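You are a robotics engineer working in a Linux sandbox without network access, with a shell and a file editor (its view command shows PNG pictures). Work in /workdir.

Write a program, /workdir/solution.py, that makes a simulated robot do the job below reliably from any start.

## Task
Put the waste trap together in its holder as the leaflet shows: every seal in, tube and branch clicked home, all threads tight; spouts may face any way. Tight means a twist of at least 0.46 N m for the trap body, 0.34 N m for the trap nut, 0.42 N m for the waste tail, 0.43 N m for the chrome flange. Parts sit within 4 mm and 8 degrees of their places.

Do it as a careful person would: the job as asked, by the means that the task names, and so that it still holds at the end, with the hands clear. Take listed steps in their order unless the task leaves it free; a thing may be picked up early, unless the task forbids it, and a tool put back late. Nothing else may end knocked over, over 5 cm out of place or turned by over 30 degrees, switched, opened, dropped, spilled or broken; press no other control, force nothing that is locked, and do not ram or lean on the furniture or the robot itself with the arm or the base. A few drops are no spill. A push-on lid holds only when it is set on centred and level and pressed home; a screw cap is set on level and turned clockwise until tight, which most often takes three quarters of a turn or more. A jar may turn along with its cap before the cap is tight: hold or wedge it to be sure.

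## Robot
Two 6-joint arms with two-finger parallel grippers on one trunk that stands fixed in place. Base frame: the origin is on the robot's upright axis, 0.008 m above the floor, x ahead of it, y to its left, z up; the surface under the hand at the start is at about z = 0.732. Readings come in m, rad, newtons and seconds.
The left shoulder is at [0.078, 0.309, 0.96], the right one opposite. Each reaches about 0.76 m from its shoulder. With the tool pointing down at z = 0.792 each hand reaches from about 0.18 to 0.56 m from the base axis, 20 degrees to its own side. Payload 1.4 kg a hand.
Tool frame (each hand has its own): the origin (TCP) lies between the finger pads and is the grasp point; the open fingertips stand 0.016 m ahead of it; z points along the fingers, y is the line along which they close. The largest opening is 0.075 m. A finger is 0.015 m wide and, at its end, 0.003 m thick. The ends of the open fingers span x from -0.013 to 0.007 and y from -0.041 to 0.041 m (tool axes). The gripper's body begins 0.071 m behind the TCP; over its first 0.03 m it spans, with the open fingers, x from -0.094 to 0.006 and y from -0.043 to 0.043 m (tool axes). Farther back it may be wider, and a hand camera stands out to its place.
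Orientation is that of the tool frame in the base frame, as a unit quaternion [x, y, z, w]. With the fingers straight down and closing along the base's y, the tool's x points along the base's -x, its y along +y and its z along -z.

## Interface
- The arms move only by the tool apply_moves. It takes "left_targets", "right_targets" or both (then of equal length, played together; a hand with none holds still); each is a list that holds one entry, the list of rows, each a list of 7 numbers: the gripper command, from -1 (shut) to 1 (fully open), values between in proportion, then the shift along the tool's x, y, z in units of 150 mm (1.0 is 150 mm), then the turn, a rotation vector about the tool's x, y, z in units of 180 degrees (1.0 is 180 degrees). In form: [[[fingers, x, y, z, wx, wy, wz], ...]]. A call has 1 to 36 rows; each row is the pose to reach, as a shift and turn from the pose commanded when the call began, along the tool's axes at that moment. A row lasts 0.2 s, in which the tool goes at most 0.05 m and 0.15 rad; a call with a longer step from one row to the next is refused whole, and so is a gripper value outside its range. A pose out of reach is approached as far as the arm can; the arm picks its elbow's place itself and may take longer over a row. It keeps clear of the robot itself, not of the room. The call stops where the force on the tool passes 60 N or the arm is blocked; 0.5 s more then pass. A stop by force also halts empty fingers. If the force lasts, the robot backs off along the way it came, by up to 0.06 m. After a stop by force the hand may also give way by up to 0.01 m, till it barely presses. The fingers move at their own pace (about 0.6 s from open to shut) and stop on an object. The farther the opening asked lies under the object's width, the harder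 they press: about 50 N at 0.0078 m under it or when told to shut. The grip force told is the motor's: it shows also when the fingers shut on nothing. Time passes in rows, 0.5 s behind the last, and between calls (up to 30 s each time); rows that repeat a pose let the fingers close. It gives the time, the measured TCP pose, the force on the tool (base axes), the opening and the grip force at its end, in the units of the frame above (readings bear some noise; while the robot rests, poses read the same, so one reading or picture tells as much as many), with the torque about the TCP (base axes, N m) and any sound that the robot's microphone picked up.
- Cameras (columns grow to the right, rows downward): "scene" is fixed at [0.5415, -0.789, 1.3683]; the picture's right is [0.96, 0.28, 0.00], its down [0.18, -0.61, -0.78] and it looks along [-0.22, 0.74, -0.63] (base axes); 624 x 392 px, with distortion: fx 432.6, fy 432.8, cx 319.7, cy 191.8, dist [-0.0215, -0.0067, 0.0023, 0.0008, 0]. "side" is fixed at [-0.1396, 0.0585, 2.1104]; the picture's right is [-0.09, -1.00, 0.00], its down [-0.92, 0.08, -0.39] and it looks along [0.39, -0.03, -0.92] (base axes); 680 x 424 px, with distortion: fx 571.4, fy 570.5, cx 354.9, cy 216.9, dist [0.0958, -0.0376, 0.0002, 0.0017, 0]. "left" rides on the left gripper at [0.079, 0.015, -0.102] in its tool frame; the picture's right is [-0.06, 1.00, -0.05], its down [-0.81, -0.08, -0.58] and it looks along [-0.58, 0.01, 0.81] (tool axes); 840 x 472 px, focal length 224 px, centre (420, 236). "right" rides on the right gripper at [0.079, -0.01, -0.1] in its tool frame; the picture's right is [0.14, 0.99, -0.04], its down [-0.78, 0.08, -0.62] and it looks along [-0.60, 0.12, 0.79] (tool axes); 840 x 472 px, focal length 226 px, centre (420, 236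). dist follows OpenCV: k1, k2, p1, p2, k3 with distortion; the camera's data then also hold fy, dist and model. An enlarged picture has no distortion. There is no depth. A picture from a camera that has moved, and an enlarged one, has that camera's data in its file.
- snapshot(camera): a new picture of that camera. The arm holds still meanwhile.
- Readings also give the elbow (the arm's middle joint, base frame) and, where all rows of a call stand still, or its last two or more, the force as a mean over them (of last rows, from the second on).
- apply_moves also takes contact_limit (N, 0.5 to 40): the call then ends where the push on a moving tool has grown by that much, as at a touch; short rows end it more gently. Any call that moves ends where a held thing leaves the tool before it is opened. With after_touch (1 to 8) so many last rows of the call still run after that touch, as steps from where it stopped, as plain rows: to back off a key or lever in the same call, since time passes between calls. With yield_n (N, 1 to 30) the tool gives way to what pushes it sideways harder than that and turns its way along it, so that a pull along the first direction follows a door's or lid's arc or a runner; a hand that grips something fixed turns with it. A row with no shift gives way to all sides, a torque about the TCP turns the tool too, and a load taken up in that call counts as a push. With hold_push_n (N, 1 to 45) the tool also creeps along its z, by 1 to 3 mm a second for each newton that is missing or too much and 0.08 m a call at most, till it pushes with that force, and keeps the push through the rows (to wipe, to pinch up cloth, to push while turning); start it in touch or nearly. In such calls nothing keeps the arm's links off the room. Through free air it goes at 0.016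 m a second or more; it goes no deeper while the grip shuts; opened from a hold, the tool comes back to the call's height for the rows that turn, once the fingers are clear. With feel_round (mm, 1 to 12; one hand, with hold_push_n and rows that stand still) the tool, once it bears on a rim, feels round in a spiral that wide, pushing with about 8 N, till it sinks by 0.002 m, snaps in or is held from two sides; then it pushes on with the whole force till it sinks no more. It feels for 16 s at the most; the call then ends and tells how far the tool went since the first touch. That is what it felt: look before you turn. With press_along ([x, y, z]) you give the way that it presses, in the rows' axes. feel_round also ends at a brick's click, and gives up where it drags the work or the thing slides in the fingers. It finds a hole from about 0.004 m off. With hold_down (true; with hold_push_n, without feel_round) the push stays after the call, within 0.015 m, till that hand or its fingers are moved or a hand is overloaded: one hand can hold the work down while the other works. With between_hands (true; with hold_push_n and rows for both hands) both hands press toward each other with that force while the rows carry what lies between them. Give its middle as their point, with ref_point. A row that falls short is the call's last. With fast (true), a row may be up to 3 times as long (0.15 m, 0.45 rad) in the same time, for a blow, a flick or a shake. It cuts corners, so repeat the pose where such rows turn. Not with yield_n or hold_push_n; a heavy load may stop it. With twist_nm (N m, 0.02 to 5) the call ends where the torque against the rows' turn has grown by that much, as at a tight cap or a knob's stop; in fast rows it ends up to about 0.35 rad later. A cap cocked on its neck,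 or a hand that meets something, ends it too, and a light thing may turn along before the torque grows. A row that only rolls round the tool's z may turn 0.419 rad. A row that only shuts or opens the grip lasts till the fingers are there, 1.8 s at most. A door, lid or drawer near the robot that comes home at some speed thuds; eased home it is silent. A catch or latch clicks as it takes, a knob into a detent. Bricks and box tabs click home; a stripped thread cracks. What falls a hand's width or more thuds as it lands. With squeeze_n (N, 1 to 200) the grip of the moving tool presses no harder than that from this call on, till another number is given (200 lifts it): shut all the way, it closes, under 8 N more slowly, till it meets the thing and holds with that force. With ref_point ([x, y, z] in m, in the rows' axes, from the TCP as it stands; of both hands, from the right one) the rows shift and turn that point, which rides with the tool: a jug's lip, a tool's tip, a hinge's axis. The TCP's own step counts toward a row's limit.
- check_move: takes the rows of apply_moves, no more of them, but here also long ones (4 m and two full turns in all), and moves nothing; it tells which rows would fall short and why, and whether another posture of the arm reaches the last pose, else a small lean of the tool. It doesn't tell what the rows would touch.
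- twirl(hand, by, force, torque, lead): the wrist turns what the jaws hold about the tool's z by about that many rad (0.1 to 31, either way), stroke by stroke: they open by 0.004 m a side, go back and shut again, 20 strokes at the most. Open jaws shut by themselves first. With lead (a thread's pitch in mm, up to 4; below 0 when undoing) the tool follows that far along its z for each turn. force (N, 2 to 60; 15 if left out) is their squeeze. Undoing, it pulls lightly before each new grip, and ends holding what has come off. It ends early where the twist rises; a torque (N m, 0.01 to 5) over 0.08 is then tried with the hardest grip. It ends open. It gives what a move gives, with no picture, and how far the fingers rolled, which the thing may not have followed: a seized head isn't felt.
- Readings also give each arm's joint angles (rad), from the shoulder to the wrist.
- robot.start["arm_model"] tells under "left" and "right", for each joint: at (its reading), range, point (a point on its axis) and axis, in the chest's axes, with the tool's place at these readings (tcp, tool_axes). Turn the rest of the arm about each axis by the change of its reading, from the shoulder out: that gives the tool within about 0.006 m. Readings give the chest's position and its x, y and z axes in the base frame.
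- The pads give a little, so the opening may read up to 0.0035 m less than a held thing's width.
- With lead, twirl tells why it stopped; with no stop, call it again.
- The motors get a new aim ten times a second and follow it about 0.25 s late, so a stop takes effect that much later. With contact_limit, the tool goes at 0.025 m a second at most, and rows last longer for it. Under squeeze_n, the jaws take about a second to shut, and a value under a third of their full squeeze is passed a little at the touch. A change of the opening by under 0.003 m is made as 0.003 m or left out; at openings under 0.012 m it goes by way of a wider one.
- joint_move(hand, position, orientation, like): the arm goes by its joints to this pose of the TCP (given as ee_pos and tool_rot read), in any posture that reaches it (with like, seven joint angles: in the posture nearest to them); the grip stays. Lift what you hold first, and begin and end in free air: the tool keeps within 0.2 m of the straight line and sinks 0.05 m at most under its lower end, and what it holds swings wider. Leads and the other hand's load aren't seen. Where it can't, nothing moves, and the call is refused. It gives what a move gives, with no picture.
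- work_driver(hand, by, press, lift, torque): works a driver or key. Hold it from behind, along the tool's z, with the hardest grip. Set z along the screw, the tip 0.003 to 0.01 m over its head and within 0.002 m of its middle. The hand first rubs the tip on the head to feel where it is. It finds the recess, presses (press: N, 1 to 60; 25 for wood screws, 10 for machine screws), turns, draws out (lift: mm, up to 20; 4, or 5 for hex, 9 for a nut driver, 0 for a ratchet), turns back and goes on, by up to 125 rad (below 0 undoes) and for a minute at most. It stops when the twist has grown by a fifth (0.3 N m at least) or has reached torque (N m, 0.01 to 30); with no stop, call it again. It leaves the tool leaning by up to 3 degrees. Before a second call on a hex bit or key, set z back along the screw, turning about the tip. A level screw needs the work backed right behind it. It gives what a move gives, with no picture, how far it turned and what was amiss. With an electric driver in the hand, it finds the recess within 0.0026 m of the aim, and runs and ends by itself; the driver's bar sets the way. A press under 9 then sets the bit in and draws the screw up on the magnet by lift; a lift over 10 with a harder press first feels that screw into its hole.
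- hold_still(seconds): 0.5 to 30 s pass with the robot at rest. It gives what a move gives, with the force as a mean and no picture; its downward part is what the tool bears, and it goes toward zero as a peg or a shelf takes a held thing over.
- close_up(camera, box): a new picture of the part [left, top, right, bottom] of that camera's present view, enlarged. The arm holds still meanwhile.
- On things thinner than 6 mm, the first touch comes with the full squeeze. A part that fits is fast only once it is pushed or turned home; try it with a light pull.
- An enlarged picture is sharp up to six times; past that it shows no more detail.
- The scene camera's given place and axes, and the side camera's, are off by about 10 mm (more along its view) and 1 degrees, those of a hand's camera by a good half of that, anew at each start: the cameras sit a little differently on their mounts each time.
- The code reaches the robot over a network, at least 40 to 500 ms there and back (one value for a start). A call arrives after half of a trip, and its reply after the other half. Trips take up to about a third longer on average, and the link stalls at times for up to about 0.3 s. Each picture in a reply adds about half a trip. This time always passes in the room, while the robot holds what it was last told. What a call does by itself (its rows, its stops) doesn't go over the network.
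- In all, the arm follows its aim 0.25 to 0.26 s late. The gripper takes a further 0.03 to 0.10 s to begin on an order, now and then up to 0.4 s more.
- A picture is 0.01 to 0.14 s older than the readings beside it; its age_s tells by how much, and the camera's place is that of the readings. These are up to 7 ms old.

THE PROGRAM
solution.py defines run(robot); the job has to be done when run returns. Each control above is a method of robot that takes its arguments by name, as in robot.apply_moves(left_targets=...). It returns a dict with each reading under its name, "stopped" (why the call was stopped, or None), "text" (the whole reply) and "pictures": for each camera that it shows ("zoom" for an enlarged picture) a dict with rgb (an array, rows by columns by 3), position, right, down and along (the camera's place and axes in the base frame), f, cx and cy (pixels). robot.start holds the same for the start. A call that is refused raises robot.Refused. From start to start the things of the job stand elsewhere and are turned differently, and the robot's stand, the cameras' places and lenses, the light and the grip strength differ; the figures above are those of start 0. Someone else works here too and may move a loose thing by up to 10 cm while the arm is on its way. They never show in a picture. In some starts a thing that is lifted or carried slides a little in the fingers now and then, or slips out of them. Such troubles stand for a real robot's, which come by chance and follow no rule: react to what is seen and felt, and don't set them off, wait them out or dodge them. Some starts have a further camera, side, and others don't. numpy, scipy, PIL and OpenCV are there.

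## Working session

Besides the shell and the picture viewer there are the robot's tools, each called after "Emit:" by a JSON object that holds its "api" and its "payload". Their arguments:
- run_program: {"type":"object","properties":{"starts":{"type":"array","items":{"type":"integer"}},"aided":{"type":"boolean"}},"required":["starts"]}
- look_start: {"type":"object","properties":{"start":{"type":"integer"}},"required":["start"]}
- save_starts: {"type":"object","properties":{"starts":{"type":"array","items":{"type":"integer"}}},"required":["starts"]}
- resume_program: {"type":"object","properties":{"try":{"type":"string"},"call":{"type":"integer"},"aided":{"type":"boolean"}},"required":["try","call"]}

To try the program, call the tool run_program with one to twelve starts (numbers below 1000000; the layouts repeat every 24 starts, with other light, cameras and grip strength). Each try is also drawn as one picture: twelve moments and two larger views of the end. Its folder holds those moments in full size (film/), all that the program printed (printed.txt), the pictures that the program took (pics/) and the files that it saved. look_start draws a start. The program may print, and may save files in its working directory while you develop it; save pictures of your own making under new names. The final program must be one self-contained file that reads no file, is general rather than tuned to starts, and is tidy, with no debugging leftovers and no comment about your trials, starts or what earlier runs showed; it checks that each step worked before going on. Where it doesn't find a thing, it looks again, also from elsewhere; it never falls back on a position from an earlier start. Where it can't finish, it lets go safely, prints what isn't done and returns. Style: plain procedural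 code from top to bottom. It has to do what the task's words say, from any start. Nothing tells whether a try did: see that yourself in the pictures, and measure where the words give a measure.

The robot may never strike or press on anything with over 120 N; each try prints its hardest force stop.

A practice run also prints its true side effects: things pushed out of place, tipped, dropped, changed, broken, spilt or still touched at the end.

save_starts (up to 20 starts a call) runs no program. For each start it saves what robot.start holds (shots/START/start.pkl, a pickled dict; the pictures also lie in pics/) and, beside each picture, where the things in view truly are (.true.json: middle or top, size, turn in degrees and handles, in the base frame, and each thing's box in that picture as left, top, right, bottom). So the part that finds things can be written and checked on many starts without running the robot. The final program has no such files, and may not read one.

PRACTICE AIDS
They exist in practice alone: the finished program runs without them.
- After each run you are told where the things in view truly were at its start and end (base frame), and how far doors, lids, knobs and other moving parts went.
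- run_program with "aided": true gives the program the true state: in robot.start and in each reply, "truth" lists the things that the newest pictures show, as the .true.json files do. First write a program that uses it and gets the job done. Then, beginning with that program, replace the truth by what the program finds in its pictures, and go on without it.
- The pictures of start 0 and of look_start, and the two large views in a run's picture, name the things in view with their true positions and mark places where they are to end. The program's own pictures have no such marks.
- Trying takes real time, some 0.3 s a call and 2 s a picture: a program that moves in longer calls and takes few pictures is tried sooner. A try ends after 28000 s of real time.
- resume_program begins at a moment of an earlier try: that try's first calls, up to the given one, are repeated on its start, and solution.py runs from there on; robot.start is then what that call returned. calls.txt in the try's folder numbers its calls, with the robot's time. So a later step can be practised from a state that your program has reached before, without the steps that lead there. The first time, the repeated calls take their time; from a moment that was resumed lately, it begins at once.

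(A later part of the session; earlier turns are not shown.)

View /workdir/dev/a.png

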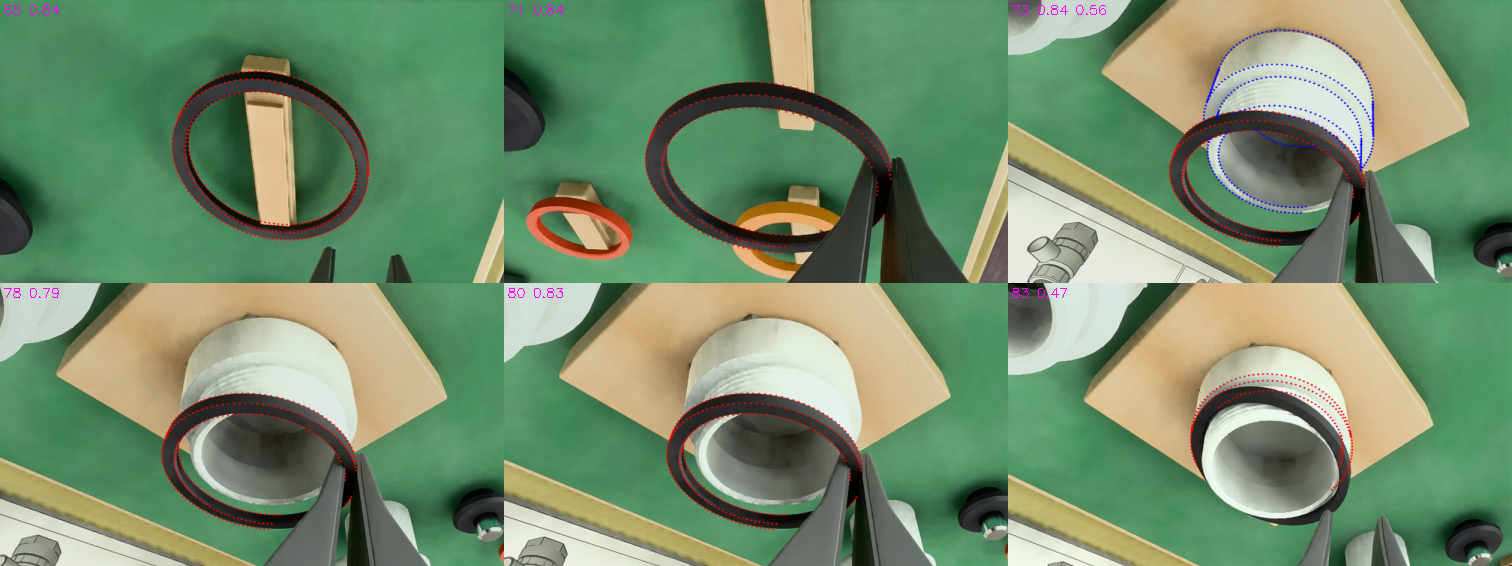

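```bash
cd /workdir && ls -la . src dev runs | head -150 && wc -l src/*.py
```

```text
.:
total 112
drwxr-xr-x  9 agent agent  4096 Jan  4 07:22 .
drwxr-xr-x 22 root  root   4096 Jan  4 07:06 ..
-rw-r--r--  1 agent agent    39 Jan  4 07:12 .gitignore
drwxr-xr-x  2 agent agent  4096 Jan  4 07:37 __pycache__
drwxr-xr-x  2 agent agent  4096 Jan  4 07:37 dev
drwxr-xr-x  2 agent agent  4096 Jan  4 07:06 pics
drwxr-xr-x 27 agent agent  4096 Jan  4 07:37 runs
drwxr-xr-x 34 agent agent  4096 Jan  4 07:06 shots
-rw-r--r--  1 agent agent 66471 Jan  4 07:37 solution.py
drwxr-xr-x  2 agent agent  4096 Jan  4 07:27 src
drwxr-xr-x  3 agent agent  4096 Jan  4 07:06 start0

dev:
total 12740
drwxr-xr-x 2 agent agent    4096 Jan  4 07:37 .
drwxr-xr-x 9 agent agent    4096 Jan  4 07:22 ..
-rw-r--r-- 1 agent agent 1036820 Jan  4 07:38 a.png
-rw-r--r-- 1 agent agent    2250 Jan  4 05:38 an1.py
-rw-r--r-- 1 agent agent 1089709 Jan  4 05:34 b.png
-rw-r--r-- 1 agent agent    1576 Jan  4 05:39 ba.py
-rw-r--r-- 1 agent agent    2406 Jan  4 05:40 ba2.py
-rw-r--r-- 1 agent agent    2404 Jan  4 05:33 base0.py
-rw-r--r-- 1 agent agent  863277 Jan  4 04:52 c.png
-rw-r--r-- 1 agent agent    2689 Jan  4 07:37 dbg.py
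-rw-r--r-- 1 agent agent     934 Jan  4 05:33 e1.py
-rw-r--r-- 1 agent agent    1584 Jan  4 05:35 e2.py
-rw-r--r-- 1 agent agent    2892 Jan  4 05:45 e3.py
-rw-r--r-- 1 agent agent     855 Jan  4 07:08 e4.py
-rw-r--r-- 1 agent agent    1979 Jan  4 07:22 e5.py
-rw-r--r-- 1 agent agent     382 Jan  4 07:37 e6.py
-rw-r--r-- 1 agent agent     742 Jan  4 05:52 f1.py
-rw-r--r-- 1 agent agent    1100 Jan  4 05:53 f2.py
-rw-r--r-- 1 agent agent   10085 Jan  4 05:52 fits.pkl
-rw-r--r-- 1 agent agent    1692 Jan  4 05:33 kin.py
-rwxr-xr-x 1 agent agent     139 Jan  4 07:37 last.sh
-rw-r--r-- 1 agent agent    3090 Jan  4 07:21 ld.py
-rwxr-xr-x 1 agent agent     181 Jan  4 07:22 mk.sh
-rw-r--r-- 1 agent agent     579 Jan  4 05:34 mont.py
-rw-r--r-- 1 agent agent    2685 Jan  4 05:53 prof.py
-rw-r--r-- 1 agent agent     309 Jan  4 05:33 r1.py
-rw-r--r-- 1 agent agent    1209 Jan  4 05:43 r2.py
-rw-r--r-- 1 agent agent     831 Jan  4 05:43 r3.py
-rw-r--r-- 1 agent agent     434 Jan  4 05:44 r4.py
-rw-r--r-- 1 agent agent 4855729 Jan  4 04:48 scenes0.png
-rw-r--r-- 1 agent agent 5009903 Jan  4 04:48 scenes1.png
-rw-r--r-- 1 agent agent     942 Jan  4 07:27 sm.py
-rw-r--r-- 1 agent agent     218 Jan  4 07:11 t1.py
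-rw-r--r-- 1 agent agent    1777 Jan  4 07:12 t2.py
-rw-r--r-- 1 agent agent     574 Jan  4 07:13 t3.py
-rw-r--r-- 1 agent agent     900 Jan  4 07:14 t4.py
-rw-r--r-- 1 agent agent    1261 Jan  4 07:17 t5.py
-rw-r--r-- 1 agent agent     667 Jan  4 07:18 t6.py
-rw-r--r-- 1 agent agent     817 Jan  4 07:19 t7.py
-rw-r--r-- 1 agent agent     519 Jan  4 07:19 t8.py
-rw-r--r-- 1 agent agent    1086 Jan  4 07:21 t9.py
-rw-r--r-- 1 agent agent     624 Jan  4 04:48 tab.py
-rw-r--r-- 1 agent agent     587 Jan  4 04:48 tab2.py
-rw-r--r-- 1 agent agent     545 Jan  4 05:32 tab3.py
-rw-r--r-- 1 agent agent     500 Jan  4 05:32 truth.py
-rw-r--r-- 1 agent agent    2072 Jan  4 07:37 x.py

runs:
total 108
drwxr-xr-x 27 agent agent 4096 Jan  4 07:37 .
drwxr-xr-x  9 agent agent 4096 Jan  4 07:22 ..
drwxr-xr-x  2 agent agent 4096 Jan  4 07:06 003_start0
drwxr-xr-x  2 agent agent 4096 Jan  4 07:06 005_start0
drwxr-xr-x  2 agent agent 4096 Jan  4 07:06 006_start0
drwxr-xr-x  2 agent agent 4096 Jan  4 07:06 006_start2
drwxr-xr-x  2 agent agent 4096 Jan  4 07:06 007_start0
drwxr-xr-x  2 agent agent 4096 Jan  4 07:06 007_start16
drwxr-xr-x  3 agent agent 4096 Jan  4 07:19 008_start0
drwxr-xr-x  3 agent agent 4096 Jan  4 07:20 008_start1
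drwxr-xr-x  3 agent agent 4096 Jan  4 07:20 008_start10
drwxr-xr-x  3 agent agent 4096 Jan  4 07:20 008_start11
drwxr-xr-x  3 agent agent 4096 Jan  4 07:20 008_start2
drwxr-xr-x  3 agent agent 4096 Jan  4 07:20 008_start3
drwxr-xr-x  3 agent agent 4096 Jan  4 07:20 008_start4
drwxr-xr-x  3 agent agent 4096 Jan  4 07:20 008_start5
drwxr-xr-x  3 agent agent 4096 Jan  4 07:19 008_start6
drwxr-xr-x  3 agent agent 4096 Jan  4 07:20 008_start7
drwxr-xr-x  3 agent agent 4096 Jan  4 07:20 008_start8
drwxr-xr-x  3 agent agent 4096 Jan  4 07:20 008_start9
drwxr-xr-x  4 agent agent 4096 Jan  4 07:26 009_start0
drwxr-xr-x  5 agent agent 4096 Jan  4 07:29 010_start0
drwxr-xr-x  5 agent agent 4096 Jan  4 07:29 011_start0
drwxr-xr-x  5 agent agent 4096 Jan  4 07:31 012_start0
drwxr-xr-x  5 agent agent 4096 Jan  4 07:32 013_start0
drwxr-xr-x  5 agent agent 4096 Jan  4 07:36 014_start0
drwxr-xr-x  5 agent agent 4096 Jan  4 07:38 015_start0

src:
total 84
drwxr-xr-x 2 agent agent  4096 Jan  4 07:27 .
drwxr-xr-x 9 agent agent  4096 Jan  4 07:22 ..
-rw-r--r-- 1 agent agent  3819 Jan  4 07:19 a_kin.py
-rw-r--r-- 1 agent agent  6902 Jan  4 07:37 b_arm.py
-rw-r--r-- 1 agent agent  3213 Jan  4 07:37 d_shape.py
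-rw-r--r-- 1 agent agent 12731 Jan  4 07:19 e_fit.py
-rw-r--r-- 1 agent agent  5897 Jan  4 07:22 f_cal.py
-rw-r--r-- 1 agent agent 12756 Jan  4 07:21 g_find.py
-rw-r--r-- 1 agent agent 11486 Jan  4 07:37 h_plan.py
-rw-r--r-- 1 agent agent  1192 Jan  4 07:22 i_survey.py
-rw-r--r-- 1 agent agent  3332 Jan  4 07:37 j_work.py
   91 src/a_kin.py
  162 src/b_arm.py
   51 src/d_shape.py
  242 src/e_fit.py
  113 src/f_cal.py
  243 src/g_find.py
  212 src/h_plan.py
   32 src/i_survey.py
   90 src/j_work.py
 1236 total
```

```bash
cd /workdir && cat src/a_kin.py src/b_arm.py src/d_shape.py
```

```text
import cv2
import numpy as np
from scipy import ndimage
from scipy.optimize import linear_sum_assignment
from scipy.spatial.transform import Rotation

MM = 0.001
DEG = np.pi / 180
UP = np.array([0.0, 0.0, 1.0])
HANDS = ("left", "right")
SIDE = {"left": 1, "right": -1}
FULL_GAP = 0.075

# Arm: swing, shoulder, elbow, wrist pitch, wrist yaw, roll (the same signs for both arms).
UPPER_ARM, FOREARM, ELBOW_KINK = 0.264, 0.2522, 0.2402
WRIST_LINK, HAND_LINK, HAND_OFFSET = 0.074, 0.1664, 0.044
JOINT_LOW = np.array([-2.0, -1.536, 0.45, -1.536, -1.536, -2.059])
JOINT_HIGH = np.array([2.0, 2.059, 3.054, 1.536, 1.536, 2.059])

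# What the program knows: the robot, its last reply, the hands, the board and the parts.
world = {}


# ---------------------------------------------------------------- geometry

def unit(v):
    return v / np.maximum(np.linalg.norm(v, axis=-1, keepdims=True), 1e-12)


def turn(vector):
    return Rotation.from_rotvec(vector).as_matrix()


def turn_vector(matrix):
    return Rotation.from_matrix(matrix).as_rotvec()


def heading(angle):
    return np.stack([np.cos(angle), np.sin(angle), 0.0 * angle], -1)


def tool_axes(azimuth, lean):
    """Tool axes with a level closing line; the fingers lean from straight down toward the azimuth."""
    azimuth, lean = np.broadcast_arrays(np.asarray(azimuth, float), np.asarray(lean, float))
    ahead, cos, sin = heading(azimuth), np.cos(lean)[..., None], np.sin(lean)[..., None]
    return np.stack([-cos * ahead - sin * UP, heading(azimuth + np.pi / 2), sin * ahead - cos * UP], -1)


def shoulder(hand):
    return np.array([0.06, 0.3 * SIDE[hand], 0.96])


def arm_at(hand, q):
    """Tool position, tool axes, and the shoulder, elbow, wrist and hand joints' places."""
    swing, lift, bend, pitch, yaw, roll = np.moveaxis(np.asarray(q, float), -1, 0)
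    out, across = heading(swing), heading(swing + np.pi / 2)

    def direction(angle):
        return np.sin(angle)[..., None] * out + np.cos(angle)[..., None] * UP

    root = shoulder(hand) + 0.02 * out
    elbow = root + UPPER_ARM * direction(lift)
    wrist = elbow + FOREARM * direction(lift + bend - ELBOW_KINK)
    link, level_x = direction(lift + bend + pitch), direction(lift + bend + pitch + np.pi / 2)
    knuckle = wrist + WRIST_LINK * link
    z = np.cos(yaw)[..., None] * link + np.sin(yaw)[..., None] * across
    x = np.cos(roll)[..., None] * level_x + np.sin(roll)[..., None] * np.cross(z, level_x)
    axes = np.stack([x, np.cross(z, x), z], -1)
    return knuckle + HAND_LINK * z + HAND_OFFSET * x, axes, np.stack([root, elbow, wrist, knuckle], -2)


def joints_for(hand, position, axes):
    x, z = axes[..., 0], axes[..., 2]
    knuckle = position - HAND_LINK * z - HAND_OFFSET * x - shoulder(hand)
    swing = np.arctan2(knuckle[..., 1], knuckle[..., 0])
    out, across = heading(swing), heading(swing + np.pi / 2)
    yaw = np.arcsin(np.clip((z * across).sum(-1), -1, 1))
    link = np.arctan2((z * out).sum(-1), z[..., 2])
    link = np.where(link < -np.pi / 4, link + 2 * np.pi, link)
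    far = (knuckle * out).sum(-1) - 0.02 - WRIST_LINK * np.sin(link)
    high = knuckle[..., 2] - WRIST_LINK * np.cos(link)
    bend = np.arccos(np.clip((far ** 2 + high ** 2 - UPPER_ARM ** 2 - FOREARM ** 2) / (2 * UPPER_ARM * FOREARM), -1, 1))
    lift = np.arctan2(far, high) - np.arctan2(FOREARM * np.sin(bend), UPPER_ARM + FOREARM * np.cos(bend))
    level_x = np.cos(link)[..., None] * out - np.sin(link)[..., None] * UP
    roll = np.arctan2((x * np.cross(z, level_x)).sum(-1), (x * level_x).sum(-1))
    return np.stack([swing, lift, bend + ELBOW_KINK, link - lift - bend - ELBOW_KINK, yaw, roll], -1)


def joint_room(q):
    """How far, in rad, the joint that is nearest to an end of its range is from it."""
    return np.minimum(q - JOINT_LOW, JOINT_HIGH - q).min(-1)


# ---------------------------------------------------------------- readings and motion

JOINT_LAG = np.array([0.2, 0.68, 0.55, 0.35, 0.4, 0.37]) * DEG  # how far friction holds a joint back
JOINT_SAG = (0.5, 1.9, 2.1)  # degrees per metre of lever, for shoulder, elbow and wrist


def call(control, **arguments):
    reply = getattr(world["robot"], control)(**arguments)
    if "time_s" in reply:
        world["reply"] = reply
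    return reply


def reading(hand, name):
    return np.array(world["reply"][f"{hand}_{name}"], float)


def read_pose(hand):
    return reading(hand, "ee_pos"), Rotation.from_quat(reading(hand, "tool_rot")).as_matrix()


def read_joints(hand):
    return joints_for(hand, *read_pose(hand))


def joint_errors(hand, q, fit):
    """What the true joint angles have beyond the motors' readings: zero offsets and sag."""
    _, axes, (root, elbow, wrist, knuckle) = arm_at(hand, q)
    out, weight = heading(q[0]), knuckle + 0.06 * axes[:, 2]
    levers = np.array([0.0, (0.6 * elbow + 0.6 * wrist + weight - 2.2 * root) @ out,
                       (0.5 * wrist + weight - 1.5 * elbow) @ out, (weight - wrist) @ out, 0.0, 0.0])
    return DEG * (fit[:6] + levers * np.array([0.0, *fit[12:15], 0.0, 0.0]))


def true_joints(hand):
    q = read_joints(hand)
    return q + joint_errors(hand, q, world[hand]["fit"])


def true_pose(hand):
    return arm_at(hand, true_joints(hand))[:2]


def motor_joints(hand, q):
    fit = world[hand]["fit"]
    return q - joint_errors(hand, q - joint_errors(hand, q, fit), fit)


def command(hand, waypoints, gap=None, speed=1.0, rest=0, **options):
    """Lead the commanded joints through the waypoints; the reply of the last call is returned."""
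    state = world[hand]
    state["gap"] = state["gap"] if gap is None else gap
    line = [state["aim"]]
    for q in waypoints:
        positions, axes, _ = arm_at(hand, np.linspace(line[-1], q, 9))
        shift = np.linalg.norm(np.diff(positions, axis=0), axis=1).max()
        swing = np.linalg.norm(turn_vector(axes[1:] @ axes[:-1].transpose(0, 2, 1)), axis=1).max()
        steps = max(1, int(np.ceil(8 * max(shift / 0.045, swing / 0.14) / speed)))
        line += list(np.linspace(line[-1], q, steps + 1)[1:])
    line = line[1:] + [line[-1]] * rest
    for first in range(0, len(line), 36):
        chunk = np.array(line[first:first + 36])
        origin, frame, _ = arm_at(hand, state["aim"])
        positions, axes, _ = arm_at(hand, chunk)
        rows = np.c_[np.full(len(chunk), 2 * state["gap"] / FULL_GAP - 1), (positions - origin) @ frame / 0.15,
                     turn_vector(frame.T @ axes) / np.pi]
        reply = call("apply_moves", **{f"{hand}_targets": [rows.tolist()]}, **options)
        state["aim"] = chunk[-1]
        if reply["stopped"]:
            state["aim"] = read_joints(hand)
            break
    return reply


def go(hand, waypoints, **options):
    """Move through true joint angles, leading each joint by what its friction holds back."""
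    path, last = [], read_joints(hand)
    for q in waypoints:
        q = motor_joints(hand, q)
        path.append(q + JOINT_LAG * np.clip((q - last) / (0.3 * DEG), -1, 1))
        last = q
    return command(hand, path, **options)


def settle(hand, q, within=0.6 * MM, tries=4):
    """Correct the command until the readings show the true joint angles q."""
    wanted = motor_joints(hand, q)
    position, axes, _ = arm_at(hand, wanted)
    for _ in range(tries):
        now, now_axes = read_pose(hand)
        if np.linalg.norm(now - position) + 0.05 * np.linalg.norm(turn_vector(axes @ now_axes.T)) < within + 0.2 * MM:
            break
        missing, lead = wanted - read_joints(hand), world[hand]["aim"] - read_joints(hand)
        slack = np.clip(JOINT_LAG - lead * np.sign(missing), 0, None) * np.sign(missing)
        if command(hand, [world[hand]["aim"] + missing + 0.7 * slack * (np.abs(missing) > 0.08 * DEG)])["stopped"]:
            break


def wake(robot):
    world.clear()
    world.update(robot=robot, reply=robot.start, fitted=["trap cup"])
    for hand in HANDS:
        model, picture = robot.start["arm_model"][hand], robot.start["pictures"][hand]
        axes = Rotation.from_matrix(np.transpose(model["tool_axes"])).as_matrix()
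        position = np.add(model["tcp"], robot.start["chest position"])
        world[hand] = dict(aim=read_joints(hand), gap=FULL_GAP, load=None, fit=np.r_[np.zeros(12), JOINT_SAG], lens=picture,
                           mount=(axes.T @ (picture["position"] - position), axes.T @ told_axes(picture)))


# ---------------------------------------------------------------- cameras

def told_axes(picture):
    return Rotation.from_matrix(np.transpose([picture["right"], picture["down"], picture["along"]])).as_matrix()


def camera_on(hand, q, fit):
    """Place and axes of a hand's camera at true joint angles."""
    position, axes, _ = arm_at(hand, q)
    place, frame = world[hand]["mount"]
    axes = axes @ turn(fit[9:12] * DEG)
    return position + axes @ (place + fit[6:9] * MM), axes @ frame


def locate_camera(view, fit=None):
    hand, q = view["hand"], view["motors"]
    fit = world[hand]["fit"] if fit is None else fit
    view["q"] = q + joint_errors(hand, q, fit)
    view["place"], view["axes"] = camera_on(hand, view["q"], fit)
    return view


def project(view, points):
    """Array coordinates (column, row) of points in a view."""
    seen = (points - view["place"]) @ view["axes"]
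    return view["f"] * seen[..., :2] / np.maximum(seen[..., 2:], 1e-6) + view["centre"]


def rays(view, pixels):
    flat = (np.asarray(pixels, float) - view["centre"]) / view["f"]
    return unit(np.concatenate([flat, np.ones_like(flat[..., :1])], -1)) @ view["axes"].T


def look(hand, around=None):
    """A picture of the hand's camera, enlarged on the points given."""
    if around is None:
        picture = call("snapshot", camera=hand)["pictures"][hand]
    else:
        lens = world[hand]["lens"]
        size = np.array(lens["rgb"].shape[1::-1])
        wide = locate_camera(dict(hand=hand, motors=read_joints(hand), f=lens["f"], centre=size / 2))
        pixels = np.clip(project(wide, np.reshape(around, (-1, 3))), 0, size)
        half = size / 2 * np.clip((np.ptp(pixels, axis=0) / size).max(), 1 / 6, 0.95)
        middle = np.clip((pixels.min(0) + pixels.max(0)) / 2, half, size - half)
        box = [int(round(v)) for v in (*(middle - half), *(middle + half))]
        picture = call("close_up", camera=hand, box=box)["pictures"]["zoom"]
    place, frame = world[hand]["mount"]
    axes = told_axes(picture) @ frame.T
    return locate_camera(dict(hand=hand, rgb=picture["rgb"], f=picture["f"], gap=float(reading(hand, "finger_gap")),
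                              centre=np.array([picture["cx"], picture["cy"]]) - 0.5,
                              motors=joints_for(hand, picture["position"] - axes @ place, axes)))


# ---------------------------------------------------------------- the parts

def ring(inner, outer, height):
    return [(inner, 0), (outer, 0), (outer, height), (inner, height)]


# Half sections of the parts, (radius, height) in mm.
SECTIONS = {
    "trap cup": [(0, 18), (29.6, 18), (29.6, 37.8), (25.3, 37.8), (25.3, 52), (21.9, 52), (21.9, 19), (0, 19)],
    "black cup seal": ring(26.0, 29.6, 4),
    "trap body": [(26.2, 0), (29.4, 0), (29.4, 14.6), (27.6, 14.6), (27.6, 45.9), (22.5, 51), (20.65, 51), (20.65, 65),
                  (16.35, 65), (16.35, 29)],
    "dip tube": ring(13.3, 16, 70),
    "red pipe seal": ring(16.6, 20, 5),
    "yellow slip ring": ring(16.5, 20, 4),
    "trap nut": [(21.3, 0), (25.4, 0), (25.4, 22), (23.4, 24), (16.45, 24), (16.45, 20.8), (21.3, 20.8)],
    "hose branch": [(16.6, 0), (20.6, 0), (20.6, 37.9), (25.5, 37.9), (25.5, 41), (20.7, 41), (20.7, 56), (13.3, 56),
                    (13.3, 20)],
    "blue washer": ring(21.25, 25.5, 4),
    "waste tail": [(21.4, 0), (25.4, 0), (25.4, 19), (19.4, 19), (19.4, 42), (16.25, 42), (16.25, 15), (21.4, 15)],
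    "overflow collar": ring(19.95, 25.5, 20),
    "orange sink seal": ring(20.15, 27, 6),
    "chrome flange": [(12.85, 0), (15.4, 0), (15.4, 20), (29, 20), (29, 26.5), (27.4, 28), (16, 28), (12.85, 24.9)],
    "basin stopper": [(0, 0), (11.4, 0), (11.4, 9.8), (19, 9.8), (19, 12.8), (16.5, 14.9), (7.5, 14.9), (7.5, 25.9),
                      (5.9, 27.5), (0, 27.5)],
}

# Spouts: height of the centre line, radius, reach from the part's axis.
SPOUTS = {"trap body": (30 * MM, 14 * MM, 52 * MM), "hose branch": (20 * MM, 10 * MM, 48 * MM),
          "overflow collar": (10 * MM, 7.5 * MM, 45 * MM)}
# The thin rings are laid out on wooden bars.
RINGS = ("black cup seal", "red pipe seal", "yellow slip ring", "blue washer", "orange sink seal")
BAR_HEIGHT = 8 * MM
# Tints (see tint) and their spreads; the parts not listed are white.
WHITE = (0, -0.03, 5.3), (0.15, 0.18, 0.55)
GREY = (0, 0, 4.9), (0.15, 0.18, 0.42)
BLACK = (-0.1, -0.08, 3.7), (0.36, 0.3, 0.55)
TINTS = {"black cup seal": BLACK, "basin stopper": BLACK, "dip tube": GREY, "overflow collar": GREY,
         "chrome flange": ((0, -0.05, 5.1), (0.22, 0.28, 0.9)), "red pipe seal": ((1.0, -0.3, 4.3), (0.33, 0.6, 0.6)),
         "orange sink seal": ((0.5, -0.9, 5.05), (0.17, 0.7, 0.5)), "yellow slip ring": ((0.06, -0.8, 5.35), (0.13, 0.45, 0.5)),
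         "blue washer": ((-0.65, 0.5, 4.8), (0.4, 0.25, 0.6))}
BOARD_HALF = np.array([0.1725, 0.38])
# In the leaflet's order: the part on which each one sits, and the height of its foot over that one's foot, in mm.
SEATS = {"black cup seal": ("trap cup", 37.8), "trap body": ("trap cup", 41.8), "dip tube": ("trap body", 35),
         "red pipe seal": ("trap body", 65), "yellow slip ring": ("trap body", 70), "trap nut": ("trap body", 53.2),
         "hose branch": ("dip tube", 50), "blue washer": ("hose branch", 41), "waste tail": ("hose branch", 45),
         "overflow collar": ("waste tail", 19), "orange sink seal": ("waste tail", 39), "chrome flange": ("waste tail", 25),
         "basin stopper": ("chrome flange", 18.2)}
GOES_INSIDE = ("dip tube", "chrome flange", "basin stopper")
```

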